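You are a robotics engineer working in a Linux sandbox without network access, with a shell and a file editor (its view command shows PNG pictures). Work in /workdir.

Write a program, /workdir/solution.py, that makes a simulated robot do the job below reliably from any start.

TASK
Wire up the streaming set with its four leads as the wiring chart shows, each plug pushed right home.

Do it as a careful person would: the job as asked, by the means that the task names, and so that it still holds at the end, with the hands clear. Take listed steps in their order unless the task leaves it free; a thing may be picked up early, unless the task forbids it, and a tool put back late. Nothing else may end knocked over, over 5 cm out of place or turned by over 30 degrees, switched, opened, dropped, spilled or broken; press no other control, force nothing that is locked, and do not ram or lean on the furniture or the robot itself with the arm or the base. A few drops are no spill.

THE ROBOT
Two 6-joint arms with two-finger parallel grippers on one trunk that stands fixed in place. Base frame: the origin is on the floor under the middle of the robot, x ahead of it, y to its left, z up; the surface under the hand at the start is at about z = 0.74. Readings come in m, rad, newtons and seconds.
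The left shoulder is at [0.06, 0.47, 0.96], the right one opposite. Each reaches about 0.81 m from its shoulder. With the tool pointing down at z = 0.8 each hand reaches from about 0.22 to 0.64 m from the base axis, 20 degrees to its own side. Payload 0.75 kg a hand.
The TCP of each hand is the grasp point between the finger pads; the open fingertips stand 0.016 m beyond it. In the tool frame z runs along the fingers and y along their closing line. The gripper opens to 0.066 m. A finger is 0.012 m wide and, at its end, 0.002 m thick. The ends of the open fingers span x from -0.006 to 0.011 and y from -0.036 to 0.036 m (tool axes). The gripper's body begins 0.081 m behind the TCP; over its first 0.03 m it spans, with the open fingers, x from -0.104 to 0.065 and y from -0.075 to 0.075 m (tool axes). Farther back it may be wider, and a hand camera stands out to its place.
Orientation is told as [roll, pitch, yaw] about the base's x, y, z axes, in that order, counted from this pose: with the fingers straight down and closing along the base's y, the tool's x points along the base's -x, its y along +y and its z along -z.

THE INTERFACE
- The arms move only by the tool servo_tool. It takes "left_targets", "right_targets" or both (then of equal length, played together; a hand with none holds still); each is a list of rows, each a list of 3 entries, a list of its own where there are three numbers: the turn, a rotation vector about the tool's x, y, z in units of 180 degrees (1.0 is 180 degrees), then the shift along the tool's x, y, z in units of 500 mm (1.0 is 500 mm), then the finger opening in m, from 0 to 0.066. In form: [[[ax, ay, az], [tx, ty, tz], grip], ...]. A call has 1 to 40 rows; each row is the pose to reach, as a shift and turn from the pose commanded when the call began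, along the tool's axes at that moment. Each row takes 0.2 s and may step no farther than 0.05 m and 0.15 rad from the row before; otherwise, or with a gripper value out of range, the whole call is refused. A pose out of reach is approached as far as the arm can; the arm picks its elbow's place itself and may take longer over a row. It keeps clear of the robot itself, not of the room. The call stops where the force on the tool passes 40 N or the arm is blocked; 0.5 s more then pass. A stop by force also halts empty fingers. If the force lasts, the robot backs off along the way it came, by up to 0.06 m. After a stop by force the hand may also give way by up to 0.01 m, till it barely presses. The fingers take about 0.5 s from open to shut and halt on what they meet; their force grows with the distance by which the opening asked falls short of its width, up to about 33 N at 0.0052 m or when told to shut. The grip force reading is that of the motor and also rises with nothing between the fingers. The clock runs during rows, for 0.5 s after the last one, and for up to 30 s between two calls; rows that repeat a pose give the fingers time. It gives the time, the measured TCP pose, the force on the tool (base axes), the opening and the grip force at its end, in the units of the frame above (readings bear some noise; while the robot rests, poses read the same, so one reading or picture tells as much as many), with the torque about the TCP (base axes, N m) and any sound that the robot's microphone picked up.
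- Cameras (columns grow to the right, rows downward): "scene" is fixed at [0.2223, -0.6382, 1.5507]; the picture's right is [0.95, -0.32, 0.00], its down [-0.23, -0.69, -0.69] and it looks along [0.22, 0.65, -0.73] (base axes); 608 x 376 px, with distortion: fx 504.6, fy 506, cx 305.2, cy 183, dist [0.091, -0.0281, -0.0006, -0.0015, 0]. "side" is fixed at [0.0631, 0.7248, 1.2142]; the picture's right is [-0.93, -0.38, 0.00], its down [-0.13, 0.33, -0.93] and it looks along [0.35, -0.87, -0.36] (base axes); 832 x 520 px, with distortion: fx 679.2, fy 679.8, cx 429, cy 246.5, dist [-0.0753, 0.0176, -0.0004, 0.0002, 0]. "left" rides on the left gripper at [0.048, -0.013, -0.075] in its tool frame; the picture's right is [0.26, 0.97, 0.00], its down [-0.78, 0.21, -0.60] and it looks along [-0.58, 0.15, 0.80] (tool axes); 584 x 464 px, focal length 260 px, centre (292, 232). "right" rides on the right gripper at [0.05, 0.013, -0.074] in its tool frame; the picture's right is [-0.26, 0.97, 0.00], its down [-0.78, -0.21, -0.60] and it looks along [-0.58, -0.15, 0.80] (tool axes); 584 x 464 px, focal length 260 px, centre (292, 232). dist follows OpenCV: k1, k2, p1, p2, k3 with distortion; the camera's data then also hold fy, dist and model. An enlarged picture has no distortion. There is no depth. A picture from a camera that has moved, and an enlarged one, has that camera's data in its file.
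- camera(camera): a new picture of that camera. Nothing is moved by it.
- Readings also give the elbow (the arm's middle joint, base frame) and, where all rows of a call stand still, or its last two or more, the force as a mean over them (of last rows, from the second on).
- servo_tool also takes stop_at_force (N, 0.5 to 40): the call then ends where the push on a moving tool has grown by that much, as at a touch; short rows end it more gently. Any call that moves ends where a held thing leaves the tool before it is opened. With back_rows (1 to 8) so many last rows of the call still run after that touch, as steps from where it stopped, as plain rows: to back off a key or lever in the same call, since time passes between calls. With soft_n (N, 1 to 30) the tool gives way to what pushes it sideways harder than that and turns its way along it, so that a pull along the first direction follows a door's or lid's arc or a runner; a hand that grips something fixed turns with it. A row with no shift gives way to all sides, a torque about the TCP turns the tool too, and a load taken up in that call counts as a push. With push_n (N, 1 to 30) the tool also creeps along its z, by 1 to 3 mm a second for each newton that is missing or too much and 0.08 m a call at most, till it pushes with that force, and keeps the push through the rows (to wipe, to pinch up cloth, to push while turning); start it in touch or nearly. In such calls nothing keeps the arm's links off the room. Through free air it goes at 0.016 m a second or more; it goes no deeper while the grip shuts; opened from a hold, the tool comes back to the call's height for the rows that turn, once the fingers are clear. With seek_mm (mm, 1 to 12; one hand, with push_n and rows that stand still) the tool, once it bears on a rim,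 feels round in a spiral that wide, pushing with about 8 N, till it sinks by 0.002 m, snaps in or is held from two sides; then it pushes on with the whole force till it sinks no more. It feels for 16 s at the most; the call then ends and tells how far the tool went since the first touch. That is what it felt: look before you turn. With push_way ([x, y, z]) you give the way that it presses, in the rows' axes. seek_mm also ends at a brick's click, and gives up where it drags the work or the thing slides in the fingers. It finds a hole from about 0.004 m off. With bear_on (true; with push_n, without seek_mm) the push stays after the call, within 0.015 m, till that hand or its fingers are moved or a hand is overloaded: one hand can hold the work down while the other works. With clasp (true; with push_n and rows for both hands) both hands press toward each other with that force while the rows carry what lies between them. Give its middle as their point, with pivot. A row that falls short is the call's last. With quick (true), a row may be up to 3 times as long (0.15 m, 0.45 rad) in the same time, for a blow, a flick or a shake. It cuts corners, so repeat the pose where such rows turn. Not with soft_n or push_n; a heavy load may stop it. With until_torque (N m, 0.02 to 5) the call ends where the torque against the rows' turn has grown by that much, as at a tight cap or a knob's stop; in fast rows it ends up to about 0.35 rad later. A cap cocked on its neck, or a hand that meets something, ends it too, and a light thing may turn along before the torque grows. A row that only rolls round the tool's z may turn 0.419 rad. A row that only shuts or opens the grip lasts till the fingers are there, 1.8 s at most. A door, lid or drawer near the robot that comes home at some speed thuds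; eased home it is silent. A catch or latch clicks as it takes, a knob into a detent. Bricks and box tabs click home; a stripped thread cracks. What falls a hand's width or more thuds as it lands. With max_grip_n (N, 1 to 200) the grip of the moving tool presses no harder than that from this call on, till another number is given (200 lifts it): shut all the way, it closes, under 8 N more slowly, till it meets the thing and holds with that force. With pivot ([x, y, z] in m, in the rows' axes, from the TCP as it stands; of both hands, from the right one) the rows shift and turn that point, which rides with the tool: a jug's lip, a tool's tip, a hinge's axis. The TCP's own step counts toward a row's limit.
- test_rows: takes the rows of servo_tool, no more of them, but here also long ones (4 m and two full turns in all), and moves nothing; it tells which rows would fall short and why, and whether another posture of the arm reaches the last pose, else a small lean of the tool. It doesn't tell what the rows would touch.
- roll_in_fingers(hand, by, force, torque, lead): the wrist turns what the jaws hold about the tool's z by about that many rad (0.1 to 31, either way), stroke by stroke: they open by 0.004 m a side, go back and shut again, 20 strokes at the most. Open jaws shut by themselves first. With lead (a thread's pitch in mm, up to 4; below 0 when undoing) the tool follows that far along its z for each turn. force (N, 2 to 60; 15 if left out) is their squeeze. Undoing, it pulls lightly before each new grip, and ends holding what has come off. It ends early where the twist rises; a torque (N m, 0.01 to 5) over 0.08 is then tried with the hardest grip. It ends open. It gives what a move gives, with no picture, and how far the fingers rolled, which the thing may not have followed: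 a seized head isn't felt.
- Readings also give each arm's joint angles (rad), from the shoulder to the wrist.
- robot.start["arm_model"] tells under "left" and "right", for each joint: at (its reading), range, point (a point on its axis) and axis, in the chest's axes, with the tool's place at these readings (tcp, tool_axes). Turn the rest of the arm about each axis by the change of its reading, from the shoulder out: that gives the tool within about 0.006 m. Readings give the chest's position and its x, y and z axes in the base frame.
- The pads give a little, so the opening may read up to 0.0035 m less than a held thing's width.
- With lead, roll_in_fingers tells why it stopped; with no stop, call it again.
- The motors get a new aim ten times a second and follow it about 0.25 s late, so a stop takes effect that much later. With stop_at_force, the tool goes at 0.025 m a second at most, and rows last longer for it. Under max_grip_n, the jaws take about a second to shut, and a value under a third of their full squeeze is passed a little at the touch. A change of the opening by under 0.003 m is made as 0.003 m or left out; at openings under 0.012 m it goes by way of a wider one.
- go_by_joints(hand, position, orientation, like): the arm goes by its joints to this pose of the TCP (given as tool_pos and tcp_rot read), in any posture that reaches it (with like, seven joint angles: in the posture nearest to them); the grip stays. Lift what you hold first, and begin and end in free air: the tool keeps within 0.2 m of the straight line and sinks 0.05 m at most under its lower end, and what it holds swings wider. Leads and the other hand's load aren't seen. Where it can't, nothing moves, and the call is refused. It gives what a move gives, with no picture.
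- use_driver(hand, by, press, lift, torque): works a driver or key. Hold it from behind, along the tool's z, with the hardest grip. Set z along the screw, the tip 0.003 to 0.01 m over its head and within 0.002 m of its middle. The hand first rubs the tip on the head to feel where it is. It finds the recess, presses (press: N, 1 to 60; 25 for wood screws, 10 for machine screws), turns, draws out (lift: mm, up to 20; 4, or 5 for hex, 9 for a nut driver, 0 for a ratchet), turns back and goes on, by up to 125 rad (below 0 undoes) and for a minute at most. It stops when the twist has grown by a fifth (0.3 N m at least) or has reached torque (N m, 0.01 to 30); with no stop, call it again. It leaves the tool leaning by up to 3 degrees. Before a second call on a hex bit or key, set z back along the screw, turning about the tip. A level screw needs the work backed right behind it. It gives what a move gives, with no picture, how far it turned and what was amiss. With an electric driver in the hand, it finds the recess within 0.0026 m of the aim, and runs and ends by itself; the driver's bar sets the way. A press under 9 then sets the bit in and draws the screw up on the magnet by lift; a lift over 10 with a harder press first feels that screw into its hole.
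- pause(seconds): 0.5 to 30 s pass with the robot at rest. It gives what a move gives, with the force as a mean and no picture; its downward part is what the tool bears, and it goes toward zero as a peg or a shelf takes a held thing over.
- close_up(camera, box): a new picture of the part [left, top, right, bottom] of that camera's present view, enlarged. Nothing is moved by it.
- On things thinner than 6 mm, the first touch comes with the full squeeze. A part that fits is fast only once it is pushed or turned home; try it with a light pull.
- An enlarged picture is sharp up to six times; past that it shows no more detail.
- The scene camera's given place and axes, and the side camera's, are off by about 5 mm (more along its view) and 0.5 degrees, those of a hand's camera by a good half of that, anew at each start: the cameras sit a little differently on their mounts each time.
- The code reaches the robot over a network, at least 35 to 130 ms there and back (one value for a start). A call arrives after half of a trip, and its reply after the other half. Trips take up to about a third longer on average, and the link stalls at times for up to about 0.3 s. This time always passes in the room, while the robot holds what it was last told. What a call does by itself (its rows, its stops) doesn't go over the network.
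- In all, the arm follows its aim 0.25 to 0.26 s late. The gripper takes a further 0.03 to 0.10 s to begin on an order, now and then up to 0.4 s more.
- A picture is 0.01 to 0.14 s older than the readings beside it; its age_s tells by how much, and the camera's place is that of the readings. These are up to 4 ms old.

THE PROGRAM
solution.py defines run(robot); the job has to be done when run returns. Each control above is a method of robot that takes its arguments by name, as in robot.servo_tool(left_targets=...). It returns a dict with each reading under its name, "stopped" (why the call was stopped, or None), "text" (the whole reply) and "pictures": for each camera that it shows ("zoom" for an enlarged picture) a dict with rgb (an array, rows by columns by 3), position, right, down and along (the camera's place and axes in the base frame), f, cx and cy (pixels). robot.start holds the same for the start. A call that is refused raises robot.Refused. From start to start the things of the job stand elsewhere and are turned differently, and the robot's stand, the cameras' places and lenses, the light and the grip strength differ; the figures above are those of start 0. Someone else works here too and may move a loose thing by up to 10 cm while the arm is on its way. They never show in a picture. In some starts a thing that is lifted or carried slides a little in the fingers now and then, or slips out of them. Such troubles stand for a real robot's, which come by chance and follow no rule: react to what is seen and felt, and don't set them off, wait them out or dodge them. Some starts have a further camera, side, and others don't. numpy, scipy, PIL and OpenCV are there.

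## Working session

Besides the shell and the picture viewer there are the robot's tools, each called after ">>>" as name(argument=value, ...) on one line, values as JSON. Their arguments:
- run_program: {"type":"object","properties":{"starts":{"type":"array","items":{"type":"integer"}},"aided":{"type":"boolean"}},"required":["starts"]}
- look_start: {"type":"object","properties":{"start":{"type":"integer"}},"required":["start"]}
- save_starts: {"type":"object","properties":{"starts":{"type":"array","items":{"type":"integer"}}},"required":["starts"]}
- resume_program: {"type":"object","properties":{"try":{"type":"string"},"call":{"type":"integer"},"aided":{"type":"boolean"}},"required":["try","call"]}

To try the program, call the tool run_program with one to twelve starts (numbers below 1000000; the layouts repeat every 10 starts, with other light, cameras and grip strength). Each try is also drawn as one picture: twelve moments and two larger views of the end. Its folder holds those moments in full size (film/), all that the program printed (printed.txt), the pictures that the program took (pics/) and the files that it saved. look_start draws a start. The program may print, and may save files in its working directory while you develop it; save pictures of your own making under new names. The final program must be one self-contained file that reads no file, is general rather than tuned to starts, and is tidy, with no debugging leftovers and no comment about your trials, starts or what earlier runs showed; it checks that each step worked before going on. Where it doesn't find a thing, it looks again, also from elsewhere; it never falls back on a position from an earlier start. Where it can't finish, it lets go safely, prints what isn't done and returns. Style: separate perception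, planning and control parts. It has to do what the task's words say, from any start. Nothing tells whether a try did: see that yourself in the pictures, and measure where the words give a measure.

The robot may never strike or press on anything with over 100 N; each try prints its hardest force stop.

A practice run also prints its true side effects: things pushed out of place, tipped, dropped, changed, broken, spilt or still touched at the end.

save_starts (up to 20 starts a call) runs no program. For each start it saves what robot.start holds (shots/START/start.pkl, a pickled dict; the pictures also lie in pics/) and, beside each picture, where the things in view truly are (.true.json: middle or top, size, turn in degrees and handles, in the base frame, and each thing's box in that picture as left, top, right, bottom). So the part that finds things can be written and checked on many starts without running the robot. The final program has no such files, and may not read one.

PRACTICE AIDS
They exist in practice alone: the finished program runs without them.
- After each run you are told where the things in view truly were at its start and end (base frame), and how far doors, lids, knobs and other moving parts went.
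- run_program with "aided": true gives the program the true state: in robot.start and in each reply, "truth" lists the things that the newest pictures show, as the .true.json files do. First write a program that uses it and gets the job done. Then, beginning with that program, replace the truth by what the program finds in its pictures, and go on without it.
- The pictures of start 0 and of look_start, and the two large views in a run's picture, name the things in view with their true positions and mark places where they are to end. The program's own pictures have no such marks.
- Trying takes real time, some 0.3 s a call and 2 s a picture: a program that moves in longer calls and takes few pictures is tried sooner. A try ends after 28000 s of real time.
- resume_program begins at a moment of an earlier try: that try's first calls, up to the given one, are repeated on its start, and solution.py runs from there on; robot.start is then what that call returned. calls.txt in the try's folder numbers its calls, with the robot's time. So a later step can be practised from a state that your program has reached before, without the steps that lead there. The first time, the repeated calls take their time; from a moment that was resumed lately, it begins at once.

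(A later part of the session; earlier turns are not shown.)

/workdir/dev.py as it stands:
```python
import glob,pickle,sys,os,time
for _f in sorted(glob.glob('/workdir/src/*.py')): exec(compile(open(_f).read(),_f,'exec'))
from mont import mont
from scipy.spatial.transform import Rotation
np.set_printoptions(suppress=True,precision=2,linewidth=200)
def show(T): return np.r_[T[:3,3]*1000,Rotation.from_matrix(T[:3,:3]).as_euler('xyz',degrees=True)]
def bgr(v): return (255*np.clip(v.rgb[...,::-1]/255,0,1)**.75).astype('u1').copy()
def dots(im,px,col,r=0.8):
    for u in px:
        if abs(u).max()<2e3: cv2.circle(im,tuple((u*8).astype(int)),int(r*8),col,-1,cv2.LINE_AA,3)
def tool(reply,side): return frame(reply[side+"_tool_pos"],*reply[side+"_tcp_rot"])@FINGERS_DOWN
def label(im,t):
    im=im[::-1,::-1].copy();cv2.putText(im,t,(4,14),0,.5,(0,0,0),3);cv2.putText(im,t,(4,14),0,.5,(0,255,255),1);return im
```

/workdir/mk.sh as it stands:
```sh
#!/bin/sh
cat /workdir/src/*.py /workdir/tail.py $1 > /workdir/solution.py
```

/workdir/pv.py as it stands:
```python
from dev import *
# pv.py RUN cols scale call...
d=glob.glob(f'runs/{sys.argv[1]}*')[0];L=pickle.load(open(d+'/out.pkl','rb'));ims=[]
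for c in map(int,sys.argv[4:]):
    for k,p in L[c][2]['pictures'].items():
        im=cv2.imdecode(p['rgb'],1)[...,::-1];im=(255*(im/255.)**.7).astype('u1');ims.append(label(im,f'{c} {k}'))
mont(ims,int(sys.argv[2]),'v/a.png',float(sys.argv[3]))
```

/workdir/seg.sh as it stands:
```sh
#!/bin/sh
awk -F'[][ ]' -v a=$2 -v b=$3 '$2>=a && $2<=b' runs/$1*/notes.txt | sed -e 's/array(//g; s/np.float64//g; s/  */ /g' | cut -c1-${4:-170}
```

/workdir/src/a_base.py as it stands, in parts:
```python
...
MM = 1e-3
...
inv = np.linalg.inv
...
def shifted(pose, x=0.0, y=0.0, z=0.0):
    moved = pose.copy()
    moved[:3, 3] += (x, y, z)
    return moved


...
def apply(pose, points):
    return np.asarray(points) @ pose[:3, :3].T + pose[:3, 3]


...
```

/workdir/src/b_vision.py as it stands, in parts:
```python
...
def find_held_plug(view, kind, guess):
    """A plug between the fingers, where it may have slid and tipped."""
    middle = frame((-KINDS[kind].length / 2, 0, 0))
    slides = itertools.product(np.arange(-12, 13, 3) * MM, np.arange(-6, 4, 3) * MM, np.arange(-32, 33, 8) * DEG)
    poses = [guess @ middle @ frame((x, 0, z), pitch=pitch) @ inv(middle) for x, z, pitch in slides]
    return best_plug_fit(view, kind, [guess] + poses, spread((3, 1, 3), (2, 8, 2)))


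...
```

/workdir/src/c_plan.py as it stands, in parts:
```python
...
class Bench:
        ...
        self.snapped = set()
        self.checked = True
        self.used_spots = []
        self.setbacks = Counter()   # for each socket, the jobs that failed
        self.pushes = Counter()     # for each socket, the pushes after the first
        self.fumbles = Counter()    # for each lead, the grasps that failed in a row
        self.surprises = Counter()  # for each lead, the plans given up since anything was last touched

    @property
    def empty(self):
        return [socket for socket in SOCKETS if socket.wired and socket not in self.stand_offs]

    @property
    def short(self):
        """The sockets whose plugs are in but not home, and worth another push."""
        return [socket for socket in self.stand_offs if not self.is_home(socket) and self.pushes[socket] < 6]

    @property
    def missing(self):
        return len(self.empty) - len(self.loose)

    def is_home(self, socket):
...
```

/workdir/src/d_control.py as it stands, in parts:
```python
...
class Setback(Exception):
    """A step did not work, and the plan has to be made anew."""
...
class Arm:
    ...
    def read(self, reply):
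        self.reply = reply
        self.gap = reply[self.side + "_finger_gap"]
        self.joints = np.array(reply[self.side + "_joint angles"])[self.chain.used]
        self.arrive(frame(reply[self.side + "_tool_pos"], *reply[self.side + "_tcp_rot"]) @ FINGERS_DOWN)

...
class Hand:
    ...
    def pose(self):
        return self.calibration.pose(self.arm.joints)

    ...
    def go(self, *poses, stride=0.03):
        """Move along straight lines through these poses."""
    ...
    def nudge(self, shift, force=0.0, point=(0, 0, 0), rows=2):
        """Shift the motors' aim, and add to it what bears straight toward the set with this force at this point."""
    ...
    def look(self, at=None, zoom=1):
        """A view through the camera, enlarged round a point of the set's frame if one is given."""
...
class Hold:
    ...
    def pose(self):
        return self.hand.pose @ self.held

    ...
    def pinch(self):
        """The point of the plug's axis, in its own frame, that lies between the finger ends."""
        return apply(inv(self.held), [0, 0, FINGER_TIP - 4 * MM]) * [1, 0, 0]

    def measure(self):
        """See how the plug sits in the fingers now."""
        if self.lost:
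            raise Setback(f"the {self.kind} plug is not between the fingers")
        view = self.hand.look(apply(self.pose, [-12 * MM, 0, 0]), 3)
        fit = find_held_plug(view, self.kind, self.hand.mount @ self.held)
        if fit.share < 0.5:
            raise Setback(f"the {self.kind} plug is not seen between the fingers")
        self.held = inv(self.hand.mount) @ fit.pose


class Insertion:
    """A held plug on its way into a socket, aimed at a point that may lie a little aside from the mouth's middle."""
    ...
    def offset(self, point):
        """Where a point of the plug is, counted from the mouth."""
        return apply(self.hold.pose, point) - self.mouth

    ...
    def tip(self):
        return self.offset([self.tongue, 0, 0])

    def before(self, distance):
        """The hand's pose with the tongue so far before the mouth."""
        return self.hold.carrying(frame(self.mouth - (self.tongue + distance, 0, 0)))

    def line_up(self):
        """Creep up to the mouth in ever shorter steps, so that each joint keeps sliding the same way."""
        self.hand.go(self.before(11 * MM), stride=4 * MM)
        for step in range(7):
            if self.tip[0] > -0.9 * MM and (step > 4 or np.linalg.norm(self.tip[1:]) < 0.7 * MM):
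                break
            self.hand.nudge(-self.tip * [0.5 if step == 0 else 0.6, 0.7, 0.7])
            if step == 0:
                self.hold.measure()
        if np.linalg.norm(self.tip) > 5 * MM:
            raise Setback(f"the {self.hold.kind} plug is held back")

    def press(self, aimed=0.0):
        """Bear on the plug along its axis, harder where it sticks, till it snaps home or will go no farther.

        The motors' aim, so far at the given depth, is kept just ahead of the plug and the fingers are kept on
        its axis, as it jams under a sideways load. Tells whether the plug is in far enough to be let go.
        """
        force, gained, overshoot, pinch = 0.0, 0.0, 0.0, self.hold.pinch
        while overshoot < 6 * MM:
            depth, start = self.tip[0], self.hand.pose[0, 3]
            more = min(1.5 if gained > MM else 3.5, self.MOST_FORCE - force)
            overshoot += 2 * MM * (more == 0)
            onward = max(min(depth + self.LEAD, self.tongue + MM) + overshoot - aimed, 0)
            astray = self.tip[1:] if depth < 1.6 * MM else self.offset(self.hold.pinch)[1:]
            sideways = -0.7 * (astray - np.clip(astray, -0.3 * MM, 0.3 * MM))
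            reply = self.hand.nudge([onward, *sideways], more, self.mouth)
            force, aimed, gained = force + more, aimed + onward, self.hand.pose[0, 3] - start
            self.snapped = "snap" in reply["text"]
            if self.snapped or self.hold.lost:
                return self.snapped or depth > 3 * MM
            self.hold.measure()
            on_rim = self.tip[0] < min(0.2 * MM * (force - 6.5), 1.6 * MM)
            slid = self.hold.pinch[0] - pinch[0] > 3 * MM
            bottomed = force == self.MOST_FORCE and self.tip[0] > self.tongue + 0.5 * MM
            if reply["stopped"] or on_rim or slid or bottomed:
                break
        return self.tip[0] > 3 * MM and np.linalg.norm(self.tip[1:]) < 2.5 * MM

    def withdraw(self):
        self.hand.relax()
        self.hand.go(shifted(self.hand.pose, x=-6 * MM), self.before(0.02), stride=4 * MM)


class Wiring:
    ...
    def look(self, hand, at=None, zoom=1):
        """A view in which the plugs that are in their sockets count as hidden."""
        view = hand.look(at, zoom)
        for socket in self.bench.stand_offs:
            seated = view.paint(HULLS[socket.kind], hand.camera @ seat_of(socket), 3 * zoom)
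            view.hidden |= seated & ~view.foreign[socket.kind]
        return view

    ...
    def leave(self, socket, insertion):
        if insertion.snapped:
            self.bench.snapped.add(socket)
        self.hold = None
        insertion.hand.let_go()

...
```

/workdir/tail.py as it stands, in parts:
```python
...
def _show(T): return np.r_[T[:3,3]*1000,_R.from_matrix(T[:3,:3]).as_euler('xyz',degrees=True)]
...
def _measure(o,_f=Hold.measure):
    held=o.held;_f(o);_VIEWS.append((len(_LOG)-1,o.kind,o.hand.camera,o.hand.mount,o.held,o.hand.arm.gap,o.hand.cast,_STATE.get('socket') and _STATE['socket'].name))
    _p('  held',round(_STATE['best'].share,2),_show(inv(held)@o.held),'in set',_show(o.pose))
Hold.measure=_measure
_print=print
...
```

```bash
cd /workdir; python pv.py 032_start153 3 0.9 94 96 98 100 102 104
```

```text
(no output)
```

View /workdir/v/a.png

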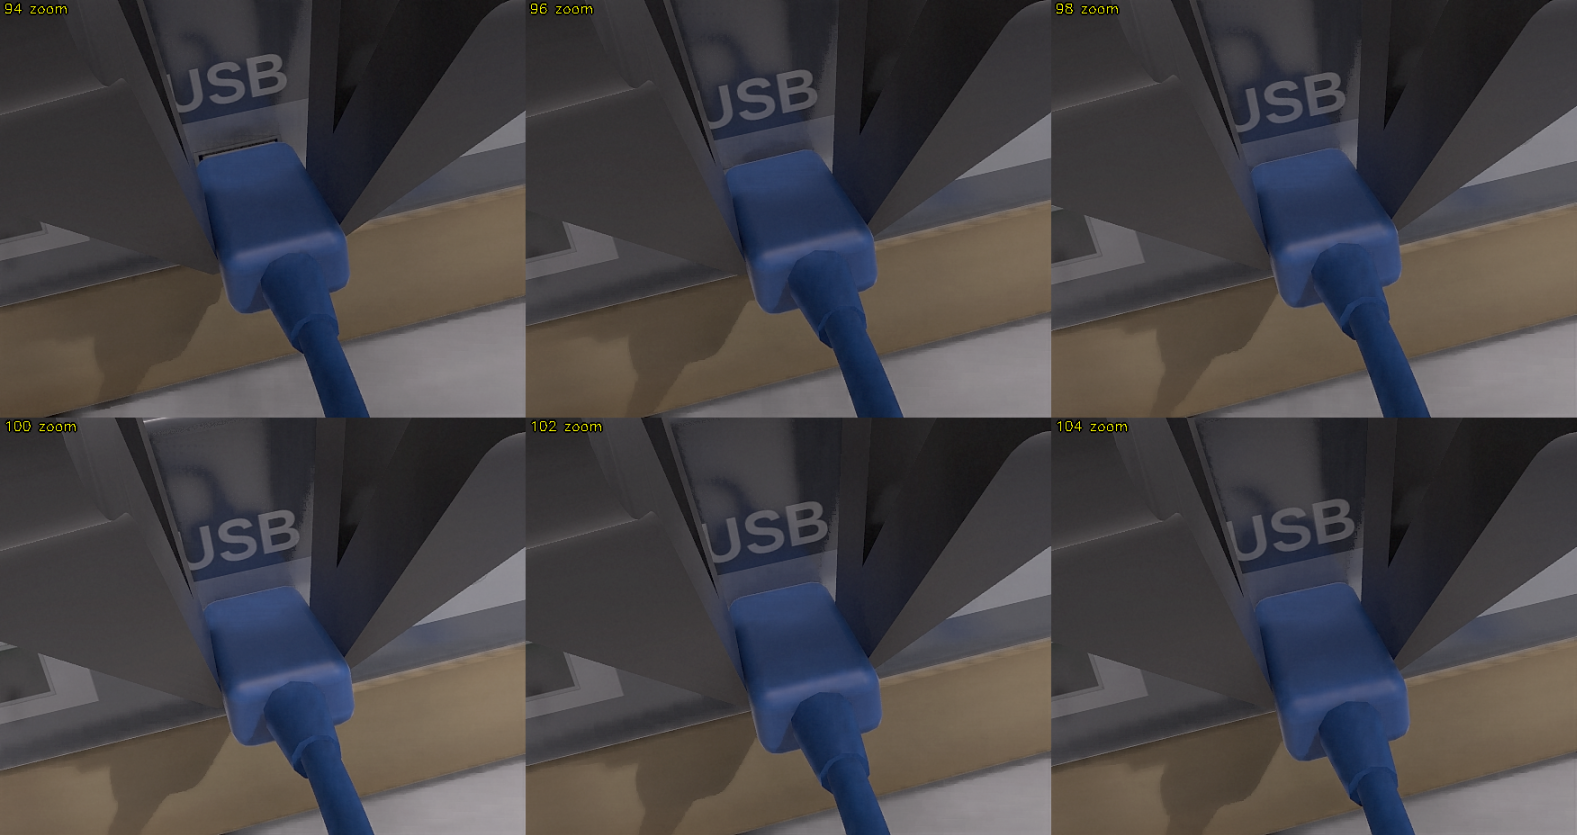

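```bash
cd /workdir; cat > e.py <<'E'
def sub(f,a,b):
    s=open(f).read();assert s.count(a)==1,(f,a,s.count(a));open(f,'w').write(s.replace(a,b))
d='src/d_control.py';c='src/c_plan.py'
sub(d,'''    def before(self, distance):
''','''    @property
    def inside(self):
        return self.tip[0] > 3 * MM and np.linalg.norm(self.tip[1:]) < 2.5 * MM

    def before(self, distance):
''')
s=open(d).read();i=s.index('        force, gained, overshoot, pinch =');j=s.index('    def withdraw(self):')
s=s[:i]+'''        force, gained, overshoot, pinch, entered = 0.0, 0.0, 0.0, self.hold.pinch, False
        while overshoot < 6 * MM:
            depth, start, entered = self.tip[0], self.hand.pose[0, 3], entered or self.inside
            more = min(1.5 if gained > MM else 3.5, self.MOST_FORCE - force)
            overshoot += 2 * MM * (more == 0)
            onward = max(min(depth + self.LEAD, self.tongue + MM) + overshoot - aimed, 0)
            astray = self.tip[1:] if depth < 1.6 * MM else self.offset(self.hold.pinch)[1:]
            sideways = -0.7 * (astray - np.clip(astray, -0.3 * MM, 0.3 * MM))
            reply = self.hand.nudge([onward, *sideways], more, self.mouth)
            force, aimed, gained = force + more, aimed + onward, self.hand.pose[0, 3] - start
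            self.snapped = "snap" in reply["text"]
            if self.snapped or not self.hold.measure():
                return self.snapped or entered
            on_rim = self.tip[0] < min(0.2 * MM * (force - 6.5), 1.6 * MM)
            slid = self.hold.pinch[0] - pinch[0] > 3 * MM or entered and not self.inside
            bottomed = force == self.MOST_FORCE and self.tip[0] > self.tongue + 0.5 * MM
            if reply["stopped"] or on_rim or slid or bottomed:
                break
        return entered or self.inside

'''+s[j:]
open(d,'w').write(s)
sub(d,'''        """See how the plug sits in the fingers now."""
        if self.lost:
            raise Setback(f"the {self.kind} plug is not between the fingers")
        view = self.hand.look(apply(self.pose, [-12 * MM, 0, 0]), 3)
        fit = find_held_plug(view, self.kind, self.hand.mount @ self.held)
        if fit.share < 0.5:
            raise Setback(f"the {self.kind} plug is not seen between the fingers")
        self.held = inv(self.hand.mount) @ fit.pose
''','''        """See how the plug sits in the fingers now, and tell whether it is there."""
        if self.lost:
            return False
        view = self.hand.look(apply(self.pose, [-12 * MM, 0, 0]), 3)
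        fit = find_held_plug(view, self.kind, self.hand.mount @ self.held)
        if fit.share > 0.5:
            self.held = inv(self.hand.mount) @ fit.pose
        return fit.share > 0.5

    def check(self):
        if not self.measure():
            raise Setback(f"the {self.kind} plug is not between the fingers")
''')
sub(d,'''            if step == 0:
                self.hold.measure()
''','''            if step == 0:
                self.hold.check()
''')
sub(d,'''            hold.measure()
            if not fit''','''            hold.check()
            if not fit''')
sub(d,'''        self.hold.measure()
        insertion = Insertion(self.hold, socket)
        aimed = insertion.tip[0] + insertion.LEAD
        hand.go(shifted(hand.pose, x=insertion.LEAD))
        insertion.press(aimed)
        self.leave(socket, insertion)
''','''        self.hold.measure()
        insertion = Insertion(self.hold, socket)
        aimed = insertion.tip[0] + insertion.LEAD
        hand.go(shifted(hand.pose, x=insertion.LEAD))
        insertion.press(aimed)
        self.leave(socket, insertion)
''')
sub('tail.py','''    held=o.held;_f(o);''','''    held=o.held;r=_f(o);''')
sub('tail.py',''''in set',_show(o.pose))
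''',''''in set',_show(o.pose));return r
''')
E
python e.py; awk 'length>120{print FILENAME": "FNR}' src/*.py; ./seg.sh 032_start154 104 110 200| grep -vE "locate"; ./seg.sh 032_start154 173 178 200| grep -vE "locate"
```

```text
[104 107s] STANDOFF computer USB -0.7 0.89 [ 0.7 -0.2 -0.4 1.3 2.4 0.8]
[104 107s] JOB ('computer LINE', 'right', [-21.9, -27. ]), 24, 's(-67,-99,11|0.98)') cpu 0.1
[105 110s] go right [-47. -99.4 64.2 0. -5. 5.5] err [ 0.8 -4.2 -1.4 -0.4 0.3 -0.1] F [-6.1, -4.4, 0.3] q [1.29, 1.15]
[106 110s] plugs s(-41,-106,3|1.00) u(-56,-155,-36|0.98)
[106 110s] loose s(-41,-106,3|1.00) u(-56,-155,-36|0.98) n(-91,-15,3|0.73) n(-94,41,3|0.50) v(-89,247,-20|0.43) v(-107,194,-19|0.43)
[107 112s] go right [-100.9 -106. 23.9 0. -27. 10.9] err [-0.9 0.7 -0.6 -0.2 -0.1 0.1] F [0.5, -0.1, 1.3] q [1.85, 0.56]
[108 112s] plugs u(-55,-155,-36|1.00) s(-41,-106,3|0.97) n(-91,-14,2|0.91)
[108 112s] loose u(-55,-155,-36|1.00) s(-41,-106,3|0.97) n(-91,-14,2|0.91) n(-94,41,3|0.45) v(-89,247,-20|0.39) v(-107,194,-19|0.39)
[108 112s] JOB ('computer LINE', 'right', [-21.9, -27. ]), 24, 's(-41,-106,3|0.97)') cpu 0.1
[109 114s] go right [ -20.7 -105.9 64.2 0. -5. 1.7] err [ 2.7 -0.6 -0.4 0.1 -0.1 -0.3] F [-6.6, -5.2, -0.1] q [1.17, 1.19]
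[110 114s] plugs u(-56,-155,-36|0.99) s(-41,-106,3|0.96)
[110 114s] loose u(-56,-155,-36|0.99) s(-41,-106,3|0.96) n(-91,-14,2|0.82) n(-94,41,3|0.41) v(-89,247,-20|0.35) v(-107,194,-19|0.35)
[173 170s] STANDOFF computer LINE -0.6 0.93 [ 0.6 -0.1 -0.5 0.4 1. -0.1]
[173 170s] JOB ('capture USB', 'right', [-22.3, -27. ]), 30, 'u(-55,-155,-36|1.00)') cpu 0.0
[174 172s] go right [ -35.5 -155.5 63.9 -0. -5. -17.8] err [ 0.9 0. -3.2 -0.1 -0.1 -0.1] F [-6.4, -3.5, -0.4] q [1.42, 1.1]
[175 172s] plugs u(-22,-152,-17|0.98)
[175 172s] loose u(-22,-152,-17|0.98) n(-91,-14,2|0.66) n(-94,41,3|0.33) v(-89,247,-20|0.28) v(-107,194,-19|0.28)
[176 174s] go right [ -83.5 -135.4 23.9 0. -27. -35.7] err [-1.6 2.1 -0.5 -0.3 -0.1 0.5] F [0.2, 0.7, 1.9] q [1.6, 1.02]
[177 174s] plugs u(-22,-153,-17|0.96)
[177 174s] loose u(-22,-153,-17|0.96) n(-91,-14,2|0.60) n(-94,41,3|0.30) v(-89,247,-20|0.25) v(-107,194,-19|0.25)
[177 174s] JOB (('MOVE', [ -60.2, -137.2, -42.1, 0. , 0. , -8.5])), 'right', [-53.3, -27. ]), 19, 'u(-22,-153,-17|0.96)') cpu 0.5
[178 178s] go right [ -1.6 -152.9 63.9 0. -5. -8.5] err [ 2.2 -1.8 -0.2 0.4 0.2 -0.7] F [-5.1, -3.9, 0.6] q [1.25, 1.16]
```

```bash
cd /workdir; cat > e.py <<'E'
def sub(f,a,b):
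    s=open(f).read();assert s.count(a)==1,(f,a,s.count(a));open(f,'w').write(s.replace(a,b))
d='src/d_control.py';c='src/c_plan.py'
sub(d,'''    @property
    def inside(self):
        return self.tip[0] > 3 * MM and np.linalg.norm(self.tip[1:]) < 2.5 * MM
''','''    @property
    def off_axis(self):
        return np.linalg.norm(self.tip[1:]) > 2.5 * MM

    @property
    def inside(self):
        return self.tip[0] > 3 * MM and not self.off_axis
''')
sub(d,'entered and not self.inside','entered and self.off_axis')
E
python e.py; ./mk.sh; python -c "import solution"; mkdir -p old/src_033; cp src/*.py old/src_033/
```

```text
(no output)
```

>>> run_program(starts=[160,161,162,163,164,165,166,167,168,169])

```text
start 160: the program ran to its end; ended at 329 s after 360 calls; force stops 0; side effects: none; picture: runs/033_start160/film.png
truly, at the start (base frame, m): video lead middle [0.271, 0.126, 0.743]; video plug middle [0.389, 0.165, 0.745], turned -85.0 degrees; video plug middle [0.394, 0.109, 0.745], turned -85.0 degrees; network lead middle [0.326, 0.031, 0.743]; network plug middle [0.452, 0.03, 0.746], turned -104.0 degrees; network plug middle [0.438, -0.025, 0.746], turned -104.0 degrees; sound lead middle [0.303, -0.119, 0.745]; sound plug middle [0.408, -0.071, 0.745], turned -84.0 degrees; sound plug middle [0.436, -0.112, 0.745], turned -79.0 degrees; usb lead middle [0.299, -0.157, 0.743]; usb plug middle [0.424, -0.178, 0.745], turned -108.0 degrees; usb plug middle [0.396, -0.226, 0.745], turned -110.0 degrees; worn stick module middle [0.405, -0.39, 0.757], turned -90.0 degrees; game cartridge middle [0.325, 0.365, 0.748], turned -6.0 degrees; portable drive middle [0.455, 0.365, 0.748], turned 5.0 degrees; new stick module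 middle [0.439, -0.52, 0.775], turned -89.0 degrees
truly, at the end (base frame, m): video lead middle [0.363, 0.075, 0.766]; video plug middle [0.478, 0.135, 0.787], turned -90.0 degrees; video plug middle [0.478, 0.016, 0.787], turned -90.0 degrees; network lead middle [0.379, -0.038, 0.768]; network plug middle [0.482, 0.085, 0.787], turned -90.0 degrees; network plug middle [0.482, -0.16, 0.787], turned -90.0 degrees; sound lead middle [0.369, -0.148, 0.767]; sound plug middle [0.483, -0.062, 0.787], turned -90.0 degrees; sound plug middle [0.483, -0.238, 0.787], turned -90.0 degrees; usb lead middle [0.363, -0.156, 0.764]; usb plug middle [0.48, -0.1, 0.787], turned -90.0 degrees; usb plug middle [0.479, -0.201, 0.787], turned -89.0 degrees; game cartridge middle [0.325, 0.365, 0.748], turned -6.0 degrees; worn stick module middle [0.405, -0.39, 0.757], turned -90.0 degrees; portable drive middle [0.455, 0.365, 0.748], turned 5.0 degrees; brown postal box right front ear middle [0.288, 0.469, 0.741], turned to -0.0 degrees (shut 90.0, open 0.0)
truly, parts that move: brown postal box right front ear turns from 90 (shut) to 0 (open) degrees: -0 at the start, -0 to -0 on the way, -0 at the end; brown postal box right side turns from 90 (shut) to 0 (open) degrees: 0 at the start, 0 to 0 on the way, 0 at the end
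All eight plugs are home.

start 161: the program ran to its end; ended at 335 s after 348 calls; force stops 0; side effects: none; picture: runs/033_start161/film.png
truly, at the start (base frame, m): video lead middle [0.27, 0.019, 0.743]; video plug middle [0.379, 0.077, 0.745], turned -75.0 degrees; video plug middle [0.394, 0.023, 0.745], turned -75.0 degrees; network lead middle [0.268, -0.067, 0.743]; network plug middle [0.387, -0.027, 0.746], turned -84.0 degrees; network plug middle [0.393, -0.083, 0.746], turned -84.0 degrees; sound lead middle [0.326, -0.29, 0.743]; sound plug middle [0.408, -0.194, 0.745], turned -53.0 degrees; sound plug middle [0.442, -0.239, 0.745], turned -53.0 degrees; usb lead middle [0.326, -0.406, 0.743]; usb plug middle [0.427, -0.336, 0.745], turned -68.0 degrees; usb plug middle [0.448, -0.388, 0.745], turned -68.0 degrees; game cartridge middle [0.325, 0.265, 0.748], turned -6.0 degrees; worn stick module middle [0.405, -0.49, 0.757], turned -90.0 degrees; portable drive middle [0.455, 0.265, 0.748], turned 5.0 degrees; new stick module middle [0.44, -0.62, 0.775], turned -89.0 degrees
truly, at the end (base frame, m): video lead middle [0.363, -0.025, 0.765]; video plug middle [0.478, 0.036, 0.787], turned -91.0 degrees; video plug middle [0.478, -0.084, 0.787], turned -90.0 degrees; network lead middle [0.379, -0.138, 0.767]; network plug middle [0.482, -0.015, 0.787], turned -90.0 degrees; network plug middle [0.483, -0.26, 0.787], turned -90.0 degrees; sound lead middle [0.369, -0.249, 0.766]; sound plug middle [0.483, -0.162, 0.787], turned -90.0 degrees; sound plug middle [0.483, -0.338, 0.787], turned -90.0 degrees; usb lead middle [0.363, -0.253, 0.764]; usb plug middle [0.48, -0.2, 0.787], turned -90.0 degrees; usb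 plug middle [0.48, -0.3, 0.787], turned -90.0 degrees; brown postal box right front ear middle [0.288, 0.37, 0.741], turned to -0.0 degrees (shut 90.0, open 0.0); game cartridge middle [0.325, 0.265, 0.748], turned -6.0 degrees; brown postal box right side middle [0.378, 0.369, 0.741], turned to 0.0 degrees (shut 90.0, open 0.0); portable drive middle [0.455, 0.265, 0.748], turned 5.0 degrees
truly, parts that move: brown postal box right side turns from 90 (shut) to 0 (open) degrees: 0 at the start, 0 to 0 on the way, 0 at the end; brown postal box right back ear turns from 90 (shut) to 0 (open) degrees: 0 at the start, 0 to 0 on the way, 0 at the end; brown postal box right front ear turns from 90 (shut) to 0 (open) degrees: -0 at the start, -0 to -0 on the way, -0 at the end
All eight plugs are home.

start 162: the program ran to its end; ended at 413 s after 415 calls; force stops 0; side effects: none; picture: runs/033_start162/film.png
truly, at the start (base frame, m): video lead middle [0.314, 0.286, 0.743]; video plug middle [0.436, 0.306, 0.745], turned -94.0 degrees; video plug middle [0.432, 0.25, 0.745], turned -94.0 degrees; network lead middle [0.294, 0.12, 0.743]; network plug middle [0.419, 0.113, 0.746], turned -106.0 degrees; network plug middle [0.404, 0.059, 0.746], turned -106.0 degrees; sound lead middle [0.269, -0.06, 0.743]; sound plug middle [0.39, -0.024, 0.745], turned -87.0 degrees; sound plug middle [0.394, -0.08, 0.745], turned -87.0 degrees; usb lead middle [0.269, -0.182, 0.743]; usb plug middle [0.385, -0.139, 0.745], turned -83.0 degrees; usb plug middle [0.392, -0.195, 0.745], turned -83.0 degrees; worn stick module middle [0.405, -0.34, 0.757], turned -90.0 degrees; new stick module middle [0.439, -0.47, 0.775], turned -89.0 degrees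; gamepad faceplate middle [0.445, -0.49, 0.776], turned -90.0 degrees; modular gamepad shell middle [0.429, -0.49, 0.761], turned -90.0 degrees
truly, at the end (base frame, m): video lead middle [0.362, 0.125, 0.765]; video plug middle [0.478, 0.185, 0.787], turned -90.0 degrees; video plug middle [0.478, 0.066, 0.787], turned -90.0 degrees; network lead middle [0.379, 0.012, 0.766]; network plug middle [0.482, 0.135, 0.787], turned -90.0 degrees; network plug middle [0.482, -0.11, 0.787], turned -90.0 degrees; sound lead middle [0.369, -0.101, 0.765]; sound plug middle [0.483, -0.012, 0.787], turned -90.0 degrees; sound plug middle [0.483, -0.188, 0.787], turned -90.0 degrees; usb lead middle [0.363, -0.102, 0.763]; usb plug middle [0.479, -0.05, 0.787], turned -90.0 degrees; usb plug middle [0.48, -0.15, 0.787], turned -90.0 degrees; worn stick module middle [0.405, -0.34, 0.757], turned -90.0 degrees; game cartridge middle [0.325, 0.415, 0.748], turned -6.0 degrees; new stick module middle [0.439, -0.47, 0.775], turned -89.0 degrees; gamepad faceplate middle [0.445, -0.49, 0.776], turned -90.0 degrees
truly, parts that move: brown postal box right front ear turns from 90 (shut) to 0 (open) degrees: -0 at the start, -0 to -0 on the way, -0 at the end; brown postal box right side turns from 90 (shut) to 0 (open) degrees: 0 at the start, 0 to 0 on the way, 0 at the end; brown postal box right back ear turns from 90 (shut) to 0 (open) degrees: 0 at the start, 0 to 0 on the way, 0 at the end
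All eight plugs are home.

start 163: the program ran to its end; ended at 333 s after 352 calls; force stops 0; side effects: none; picture: runs/033_start163/film.png
truly, at the start (base frame, m): video lead middle [0.284, 0.107, 0.743]; video plug middle [0.403, 0.141, 0.745], turned -87.0 degrees; video plug middle [0.406, 0.086, 0.745], turned -87.0 degrees; network lead middle [0.287, 0.009, 0.743]; network plug middle [0.408, 0.032, 0.746], turned -87.0 degrees; network plug middle [0.411, -0.022, 0.746], turned -96.0 degrees; sound lead middle [0.29, -0.088, 0.743]; sound plug middle [0.413, -0.074, 0.745], turned -94.0 degrees; sound plug middle [0.411, -0.13, 0.745], turned -98.0 degrees; usb lead middle [0.317, -0.221, 0.743]; usb plug middle [0.438, -0.246, 0.745], turned -115.0 degrees; usb plug middle [0.415, -0.297, 0.745], turned -115.0 degrees; worn stick module middle [0.405, -0.39, 0.757], turned -90.0 degrees; game cartridge middle [0.325, 0.365, 0.748], turned -6.0 degrees; portable drive middle [0.455, 0.365, 0.748], turned 5.0 degrees; new stick module middle [0.439, -0.52, 0.775], turned -89.0 degrees
truly, at the end (base frame, m): video lead middle [0.363, 0.075, 0.766]; video plug middle [0.478, 0.135, 0.787], turned -90.0 degrees; video plug middle [0.478, 0.016, 0.787], turned -90.0 degrees; network lead middle [0.379, -0.039, 0.767]; network plug middle [0.482, 0.085, 0.787], turned -90.0 degrees; network plug middle [0.482, -0.16, 0.787], turned -90.0 degrees; sound lead middle [0.369, -0.149, 0.766]; sound plug middle [0.483, -0.062, 0.787], turned -90.0 degrees; sound plug middle [0.483, -0.238, 0.787], turned -90.0 degrees; usb lead middle [0.371, -0.152, 0.767]; usb plug middle [0.479, -0.199, 0.787], turned -92.0 degrees; usb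 plug middle [0.479, -0.1, 0.788], turned -89.0 degrees; game cartridge middle [0.325, 0.365, 0.748], turned -6.0 degrees; worn stick module middle [0.405, -0.39, 0.757], turned -90.0 degrees; portable drive middle [0.455, 0.365, 0.748], turned 5.0 degrees; brown postal box right front ear middle [0.288, 0.47, 0.741], turned to -0.0 degrees (shut 90.0, open 0.0)
truly, parts that move: brown postal box right front ear turns from 90 (shut) to 0 (open) degrees: -0 at the start, -0 to -0 on the way, -0 at the end; brown postal box right side turns from 90 (shut) to 0 (open) degrees: 0 at the start, 0 to 0 on the way, 0 at the end
All eight plugs are home.

start 164: the program ran to its end; ended at 369 s after 399 calls; force stops 0; side effects: none; picture: runs/033_start164/film.png
truly, at the start (base frame, m): video lead middle [0.281, 0.234, 0.743]; video plug middle [0.404, 0.222, 0.745], turned -109.0 degrees; video plug middle [0.386, 0.169, 0.745], turned -109.0 degrees; network lead middle [0.281, -0.017, 0.743]; network plug middle [0.402, 0.017, 0.746], turned -87.0 degrees; network plug middle [0.405, -0.039, 0.746], turned -87.0 degrees; sound lead middle [0.308, -0.094, 0.743]; sound plug middle [0.443, -0.076, 0.745], turned -92.0 degrees; sound plug middle [0.417, -0.118, 0.745], turned -82.0 degrees; usb lead middle [0.296, -0.154, 0.743]; usb plug middle [0.408, -0.169, 0.745], turned -115.0 degrees; usb plug middle [0.407, -0.223, 0.745], turned -111.0 degrees; worn stick module middle [0.405, -0.39, 0.757], turned -90.0 degrees; game cartridge middle [0.325, 0.365, 0.748], turned -6.0 degrees; portable drive middle [0.455, 0.365, 0.748], turned 5.0 degrees; new stick module middle [0.439, -0.52, 0.775], turned -89.0 degrees
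truly, at the end (base frame, m): video lead middle [0.363, 0.074, 0.765]; video plug middle [0.478, 0.135, 0.787], turned -90.0 degrees; video plug middle [0.479, 0.016, 0.787], turned -90.0 degrees; network lead middle [0.379, -0.04, 0.767]; network plug middle [0.483, 0.085, 0.787], turned -90.0 degrees; network plug middle [0.482, -0.16, 0.787], turned -89.0 degrees; sound lead middle [0.369, -0.149, 0.766]; sound plug middle [0.483, -0.062, 0.787], turned -89.0 degrees; sound plug middle [0.483, -0.238, 0.787], turned -90.0 degrees; usb lead middle [0.363, -0.155, 0.765]; usb plug middle [0.479, -0.1, 0.788], turned -90.0 degrees; usb plug middle [0.479, -0.2, 0.787], turned -90.0 degrees; game cartridge middle [0.325, 0.365, 0.748], turned -6.0 degrees; worn stick module middle [0.405, -0.39, 0.757], turned -90.0 degrees; portable drive middle [0.455, 0.365, 0.748], turned 5.0 degrees; brown postal box right back ear middle [0.466, 0.47, 0.741], turned to 0.0 degrees (shut 90.0, open 0.0)
truly, parts that move: brown postal box right front ear turns from 90 (shut) to 0 (open) degrees: -0 at the start, -0 to -0 on the way, -0 at the end; brown postal box right side turns from 90 (shut) to 0 (open) degrees: 0 at the start, 0 to 0 on the way, 0 at the end; brown postal box right back ear turns from 90 (shut) to 0 (open) degrees: 0 at the start, 0 to 0 on the way, 0 at the end
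All eight plugs are home.

start 165: the program ran to its end; ended at 357 s after 357 calls; force stops 0; side effects: none; picture: runs/033_start165/film.png
truly, at the start (base frame, m): video lead middle [0.324, 0.169, 0.743]; video plug middle [0.434, 0.227, 0.745], turned -75.0 degrees; video plug middle [0.448, 0.172, 0.745], turned -75.0 degrees; network lead middle [0.288, 0.027, 0.743]; network plug middle [0.403, 0.079, 0.746], turned -79.0 degrees; network plug middle [0.414, 0.024, 0.746], turned -79.0 degrees; sound lead middle [0.301, -0.195, 0.743]; sound plug middle [0.4, -0.116, 0.745], turned -64.0 degrees; sound plug middle [0.424, -0.167, 0.745], turned -64.0 degrees; usb lead middle [0.299, -0.311, 0.743]; usb plug middle [0.407, -0.251, 0.745], turned -74.0 degrees; usb plug middle [0.422, -0.304, 0.745], turned -74.0 degrees; worn stick module middle [0.405, -0.39, 0.757], turned -90.0 degrees; game cartridge middle [0.325, 0.365, 0.748], turned -6.0 degrees; new stick module middle [0.439, -0.52, 0.775], turned -89.0 degrees; portable drive middle [0.455, 0.365, 0.748], turned 5.0 degrees
truly, at the end (base frame, m): video lead middle [0.362, 0.075, 0.766]; video plug middle [0.478, 0.135, 0.787], turned -90.0 degrees; video plug middle [0.478, 0.016, 0.787], turned -90.0 degrees; network lead middle [0.379, -0.038, 0.767]; network plug middle [0.482, 0.085, 0.787], turned -90.0 degrees; network plug middle [0.482, -0.16, 0.787], turned -90.0 degrees; sound lead middle [0.369, -0.149, 0.765]; sound plug middle [0.483, -0.062, 0.787], turned -90.0 degrees; sound plug middle [0.483, -0.238, 0.787], turned -90.0 degrees; usb lead middle [0.363, -0.149, 0.765]; usb plug middle [0.479, -0.1, 0.787], turned -89.0 degrees; usb plug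 middle [0.479, -0.2, 0.788], turned -90.0 degrees; game cartridge middle [0.325, 0.365, 0.748], turned -6.0 degrees; worn stick module middle [0.405, -0.39, 0.757], turned -90.0 degrees; portable drive middle [0.455, 0.365, 0.748], turned 5.0 degrees; brown postal box right front ear middle [0.288, 0.47, 0.741], turned to -0.0 degrees (shut 90.0, open 0.0)
truly, parts that move: brown postal box right front ear turns from 90 (shut) to 0 (open) degrees: -0 at the start, -0 to -0 on the way, -0 at the end; brown postal box right side turns from 90 (shut) to 0 (open) degrees: 0 at the start, 0 to 0 on the way, 0 at the end; brown postal box right back ear turns from 90 (shut) to 0 (open) degrees: 0 at the start, 0 to 0 on the way, 0 at the end
All eight plugs are home.

start 166: the program ran to its end; ended at 349 s after 384 calls; force stops 0; side effects: none; picture: runs/033_start166/film.png
truly, at the start (base frame, m): video lead middle [0.287, 0.177, 0.743]; video plug middle [0.404, 0.218, 0.745], turned -83.0 degrees; video plug middle [0.41, 0.163, 0.745], turned -83.0 degrees; network lead middle [0.279, 0.017, 0.743]; network plug middle [0.403, 0.037, 0.746], turned -94.0 degrees; network plug middle [0.399, -0.019, 0.746], turned -94.0 degrees; sound lead middle [0.311, -0.121, 0.743]; sound plug middle [0.427, -0.073, 0.745], turned -83.0 degrees; sound plug middle [0.438, -0.129, 0.745], turned -81.0 degrees; usb lead middle [0.259, -0.155, 0.743]; usb plug middle [0.376, -0.194, 0.745], turned -117.0 degrees; usb plug middle [0.348, -0.24, 0.745], turned -121.0 degrees; worn stick module middle [0.405, -0.39, 0.757], turned -90.0 degrees; game cartridge middle [0.325, 0.365, 0.748], turned -6.0 degrees
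truly, at the end (base frame, m): video lead middle [0.363, 0.076, 0.767]; video plug middle [0.478, 0.135, 0.788], turned -91.0 degrees; video plug middle [0.478, 0.016, 0.787], turned -90.0 degrees; network lead middle [0.379, -0.039, 0.769]; network plug middle [0.482, 0.085, 0.787], turned -90.0 degrees; network plug middle [0.482, -0.16, 0.787], turned -89.0 degrees; sound lead middle [0.368, -0.149, 0.768]; sound plug middle [0.483, -0.062, 0.787], turned -90.0 degrees; sound plug middle [0.483, -0.238, 0.787], turned -90.0 degrees; usb lead middle [0.363, -0.149, 0.766]; usb plug middle [0.479, -0.1, 0.787], turned -90.0 degrees; usb plug middle [0.479, -0.2, 0.788], turned -90.0 degrees; game cartridge middle [0.325, 0.365, 0.748], turned -6.0 degrees; worn stick module middle [0.405, -0.39, 0.757], turned -90.0 degrees; portable drive middle [0.455, 0.365, 0.748], turned 5.0 degrees; brown postal box right front ear middle [0.288, 0.469, 0.741], turned to -0.0 degrees (shut 90.0, open 0.0)
truly, parts that move: brown postal box right front ear turns from 90 (shut) to 0 (open) degrees: -0 at the start, -0 to -0 on the way, -0 at the end; brown postal box right side turns from 90 (shut) to 0 (open) degrees: 0 at the start, 0 to 0 on the way, 0 at the end; brown postal box right back ear turns from 90 (shut) to 0 (open) degrees: 0 at the start, 0 to 0 on the way, 0 at the end
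All eight plugs are home.

start 167: the program ran to its end; ended at 387 s after 392 calls; force stops 0; side effects: none; picture: runs/033_start167/film.png
truly, at the start (base frame, m): video lead middle [0.3, 0.189, 0.743]; video plug middle [0.423, 0.205, 0.745], turned -96.0 degrees; video plug middle [0.417, 0.149, 0.745], turned -96.0 degrees; network lead middle [0.272, -0.042, 0.743]; network plug middle [0.359, 0.048, 0.746], turned -57.0 degrees; network plug middle [0.39, 0.0, 0.746], turned -57.0 degrees; sound lead middle [0.318, -0.152, 0.743]; sound plug middle [0.422, -0.082, 0.745], turned -69.0 degrees; sound plug middle [0.442, -0.135, 0.745], turned -69.0 degrees; usb lead middle [0.304, -0.295, 0.743]; usb plug middle [0.412, -0.235, 0.745], turned -74.0 degrees; usb plug middle [0.427, -0.288, 0.745], turned -74.0 degrees; worn stick module middle [0.405, -0.39, 0.757], turned -90.0 degrees; game cartridge middle [0.325, 0.365, 0.748], turned -6.0 degrees; portable drive middle [0.455, 0.365, 0.748], turned 5.0 degrees; new stick module middle [0.439, -0.52, 0.775], turned -89.0 degrees
truly, at the end (base frame, m): video lead middle [0.363, 0.075, 0.766]; video plug middle [0.478, 0.135, 0.788], turned -90.0 degrees; video plug middle [0.478, 0.016, 0.787], turned -90.0 degrees; network lead middle [0.379, -0.038, 0.768]; network plug middle [0.482, 0.085, 0.787], turned -90.0 degrees; network plug middle [0.482, -0.16, 0.788], turned -90.0 degrees; sound lead middle [0.369, -0.147, 0.765]; sound plug middle [0.483, -0.062, 0.787], turned -90.0 degrees; sound plug middle [0.483, -0.238, 0.787], turned -90.0 degrees; usb lead middle [0.373, -0.16, 0.767]; usb plug middle [0.479, -0.2, 0.787], turned -91.0 degrees; usb plug middle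 [0.48, -0.1, 0.787], turned -90.0 degrees; game cartridge middle [0.325, 0.365, 0.748], turned -6.0 degrees; worn stick module middle [0.405, -0.39, 0.757], turned -90.0 degrees; portable drive middle [0.455, 0.365, 0.748], turned 5.0 degrees; brown postal box right front ear middle [0.288, 0.469, 0.741], turned to -0.0 degrees (shut 90.0, open 0.0)
truly, parts that move: brown postal box right front ear turns from 90 (shut) to 0 (open) degrees: -0 at the start, -0 to -0 on the way, -0 at the end; brown postal box right side turns from 90 (shut) to 0 (open) degrees: 0 at the start, 0 to 0 on the way, 0 at the end; brown postal box right back ear turns from 90 (shut) to 0 (open) degrees: 0 at the start, 0 to 0 on the way, 0 at the end
All eight plugs are home.

start 168: the program ran to its end; ended at 373 s after 392 calls; force stops 0; side effects: none; picture: runs/033_start168/film.png
truly, at the start (base frame, m): video lead middle [0.303, 0.165, 0.743]; video plug middle [0.424, 0.193, 0.745], turned -90.0 degrees; video plug middle [0.424, 0.137, 0.745], turned -90.0 degrees; network lead middle [0.301, 0.045, 0.743]; network plug middle [0.415, 0.096, 0.746], turned -78.0 degrees; network plug middle [0.427, 0.041, 0.746], turned -79.0 degrees; sound lead middle [0.276, -0.034, 0.745]; sound plug middle [0.401, -0.065, 0.745], turned 82.0 degrees; sound plug middle [0.364, -0.098, 0.746], turned 44.0 degrees; usb lead middle [0.296, -0.202, 0.743]; usb plug middle [0.42, -0.198, 0.745], turned -101.0 degrees; usb plug middle [0.409, -0.252, 0.745], turned -101.0 degrees; game cartridge middle [0.325, 0.365, 0.748], turned -6.0 degrees; portable drive middle [0.455, 0.365, 0.748], turned 5.0 degrees; worn stick module middle [0.405, -0.39, 0.757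], turned -90.0 degrees; brown postal box right front ear middle [0.288, 0.469, 0.741], turned to -0.0 degrees (shut 90.0, open 0.0)
truly, at the end (base frame, m): video lead middle [0.363, 0.075, 0.765]; video plug middle [0.478, 0.135, 0.787], turned -90.0 degrees; video plug middle [0.478, 0.016, 0.787], turned -90.0 degrees; network lead middle [0.379, -0.039, 0.769]; network plug middle [0.482, 0.085, 0.787], turned -90.0 degrees; network plug middle [0.482, -0.16, 0.787], turned -90.0 degrees; sound lead middle [0.384, -0.151, 0.77]; sound plug middle [0.483, -0.062, 0.787], turned 91.0 degrees; sound plug middle [0.483, -0.238, 0.787], turned 90.0 degrees; usb lead middle [0.363, -0.14, 0.765]; usb plug middle [0.479, -0.1, 0.787], turned -90.0 degrees; usb plug middle [0.479, -0.2, 0.787], turned -91.0 degrees; game cartridge middle [0.325, 0.365, 0.748], turned -6.0 degrees; worn stick module middle [0.405, -0.39, 0.757], turned -90.0 degrees; portable drive middle [0.455, 0.365, 0.748], turned 5.0 degrees; brown postal box right front ear middle [0.288, 0.469, 0.741], turned to -0.0 degrees (shut 90.0, open 0.0)
truly, parts that move: brown postal box right front ear turns from 90 (shut) to 0 (open) degrees: -0 at the start, -0 to -0 on the way, -0 at the end; brown postal box right side turns from 90 (shut) to 0 (open) degrees: 0 at the start, 0 to 0 on the way, 0 at the end; brown postal box right back ear turns from 90 (shut) to 0 (open) degrees: 0 at the start, 0 to 0 on the way, 0 at the end
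All eight plugs are home.

start 169: the program ran to its end; ended at 409 s after 441 calls; force stops 0; side effects: none; picture: runs/033_start169/film.png
truly, at the start (base frame, m): video lead middle [0.32, 0.106, 0.744]; video plug middle [0.441, 0.159, 0.745], turned -75.0 degrees; video plug middle [0.432, 0.108, 0.745], turned -70.0 degrees; network lead middle [0.3, 0.04, 0.744]; network plug middle [0.42, 0.046, 0.746], turned -101.0 degrees; network plug middle [0.421, 0.003, 0.746], turned -96.0 degrees; sound lead middle [0.291, -0.067, 0.743]; sound plug middle [0.417, -0.06, 0.745], turned -100.0 degrees; sound plug middle [0.408, -0.116, 0.745], turned -100.0 degrees; usb lead middle [0.311, -0.223, 0.743]; usb plug middle [0.431, -0.253, 0.745], turned -117.0 degrees; usb plug middle [0.405, -0.303, 0.745], turned -117.0 degrees; game cartridge middle [0.325, 0.365, 0.748], turned -6.0 degrees; portable drive middle [0.455, 0.365, 0.748], turned 5.0 degrees; worn stick module middle [0.405, -0.39, 0.757], turned -90.0 degrees; brown postal box right side middle [0.378, 0.469, 0.741], turned to 0.0 degrees (shut 90.0, open 0.0)
truly, at the end (base frame, m): video lead middle [0.363, 0.074, 0.765]; video plug middle [0.478, 0.135, 0.788], turned -90.0 degrees; video plug middle [0.478, 0.016, 0.787], turned -90.0 degrees; network lead middle [0.378, -0.038, 0.769]; network plug middle [0.482, 0.085, 0.787], turned -91.0 degrees; network plug middle [0.482, -0.16, 0.787], turned -91.0 degrees; sound lead middle [0.369, -0.15, 0.765]; sound plug middle [0.483, -0.062, 0.787], turned -90.0 degrees; sound plug middle [0.482, -0.238, 0.787], turned -90.0 degrees; usb lead middle [0.371, -0.152, 0.768]; usb plug middle [0.479, -0.2, 0.787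], turned -91.0 degrees; usb plug middle [0.479, -0.1, 0.787], turned -89.0 degrees; game cartridge middle [0.325, 0.365, 0.748], turned -6.0 degrees; worn stick module middle [0.405, -0.39, 0.757], turned -90.0 degrees; portable drive middle [0.455, 0.365, 0.748], turned 5.0 degrees; brown postal box right front ear middle [0.288, 0.469, 0.741], turned to -0.0 degrees (shut 90.0, open 0.0)
truly, parts that move: brown postal box right side turns from 90 (shut) to 0 (open) degrees: 0 at the start, 0 to 0 on the way, 0 at the end; brown postal box right front ear turns from 90 (shut) to 0 (open) degrees: -0 at the start, -0 to -0 on the way, -0 at the end
All eight plugs are home.
```

```bash
cd /workdir; python jobs.py 033 | sed -E 's/[0-9]+:[a-z]\([^)]*\)[LR][-0-9]+\/[-0-9]+>//g' | cut -c1-400
```

```text
033_start160 caSOUND coUSB coLINE caUSB out7 coNET csNET caIN csVIDEO 334:NONE 359:NONE
033_start161 csNET caSOUND caUSB coUSB coLINE coNET caIN csVIDEO 322:NONE 347:NONE
033_start162 caSOUND caUSB coUSB coLINE again csNET MOVE[-111,-2] caIN csVIDEO MOVE[-112,-125] MOVE[-87,-125] out45 coNET 389:NONE 414:NONE
033_start163 coUSB coLINE caSOUND caUSB coNET csNET caIN out32 csVIDEO 326:NONE 351:NONE
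033_start164 caSOUND coUSB coLINE coLINE caUSB MOVE[-60,-137] out14 caUSB coNET csNET caIN csVIDEO 373:NONE 398:NONE
033_start165 caSOUND caUSB coLINE coUSB coNET csNET caIN csVIDEO 331:NONE 356:NONE
033_start166 caSOUND caUSB coUSB coLINE again coNET csNET caIN csVIDEO 358:NONE 383:NONE
033_start167 caSOUND coUSB coLINE again caUSB coNET csNET caIN csVIDEO 366:NONE 391:NONE
033_start168 caUSB WD coUSB coLINE out35 caSOUND caSOUND coNET csNET out6 caIN csVIDEO 366:NONE 391:NONE
033_start169 coUSB coLINE again caSOUND again coNET caUSB csNET caIN MOVE[-61,92] csVIDEO MOVE[-62,94] csNET 415:NONE 440:NONE
```

```bash
cd /workdir; ls; ls src; wc -l src/*.py; diff -r src old/src_033 && echo same; cat mk.sh
```

```text
ba3.pkl
ba4.pkl
brief.sh
cv.py
dev.py
drop.py
e.py
ends.py
exp1.py
exp2.py
exp3.py
exp4.py
held.pkl
hv.py
jobs.py
mk.sh
mont.py
mounts.pkl
old
pics
poses0.pkl
poses1.pkl
pv.py
reach.py
replay.py
replay11.py
res.py
restore.py
runs
seg.sh
shots
solution.py
src
start0
state11.pkl
stats.py
stress.py
t1.py
t10.py
t11.py
t12.py
t13.py
t14.py
t15.py
t16.py
t17.py
t18.py
t2.py
t3.py
t4.py
t5.py
t6.py
t7.py
t8.py
t9.py
tail.py
tangle.py
v
viewlog.py
x.py
x2.npy
a_base.py
b_vision.py
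c_plan.py
d_control.py
  287 src/a_base.py
  467 src/b_vision.py
  267 src/c_plan.py
  671 src/d_control.py
 1692 total
same
#!/bin/sh
cat /workdir/src/*.py /workdir/tail.py $1 > /workdir/solution.py
```

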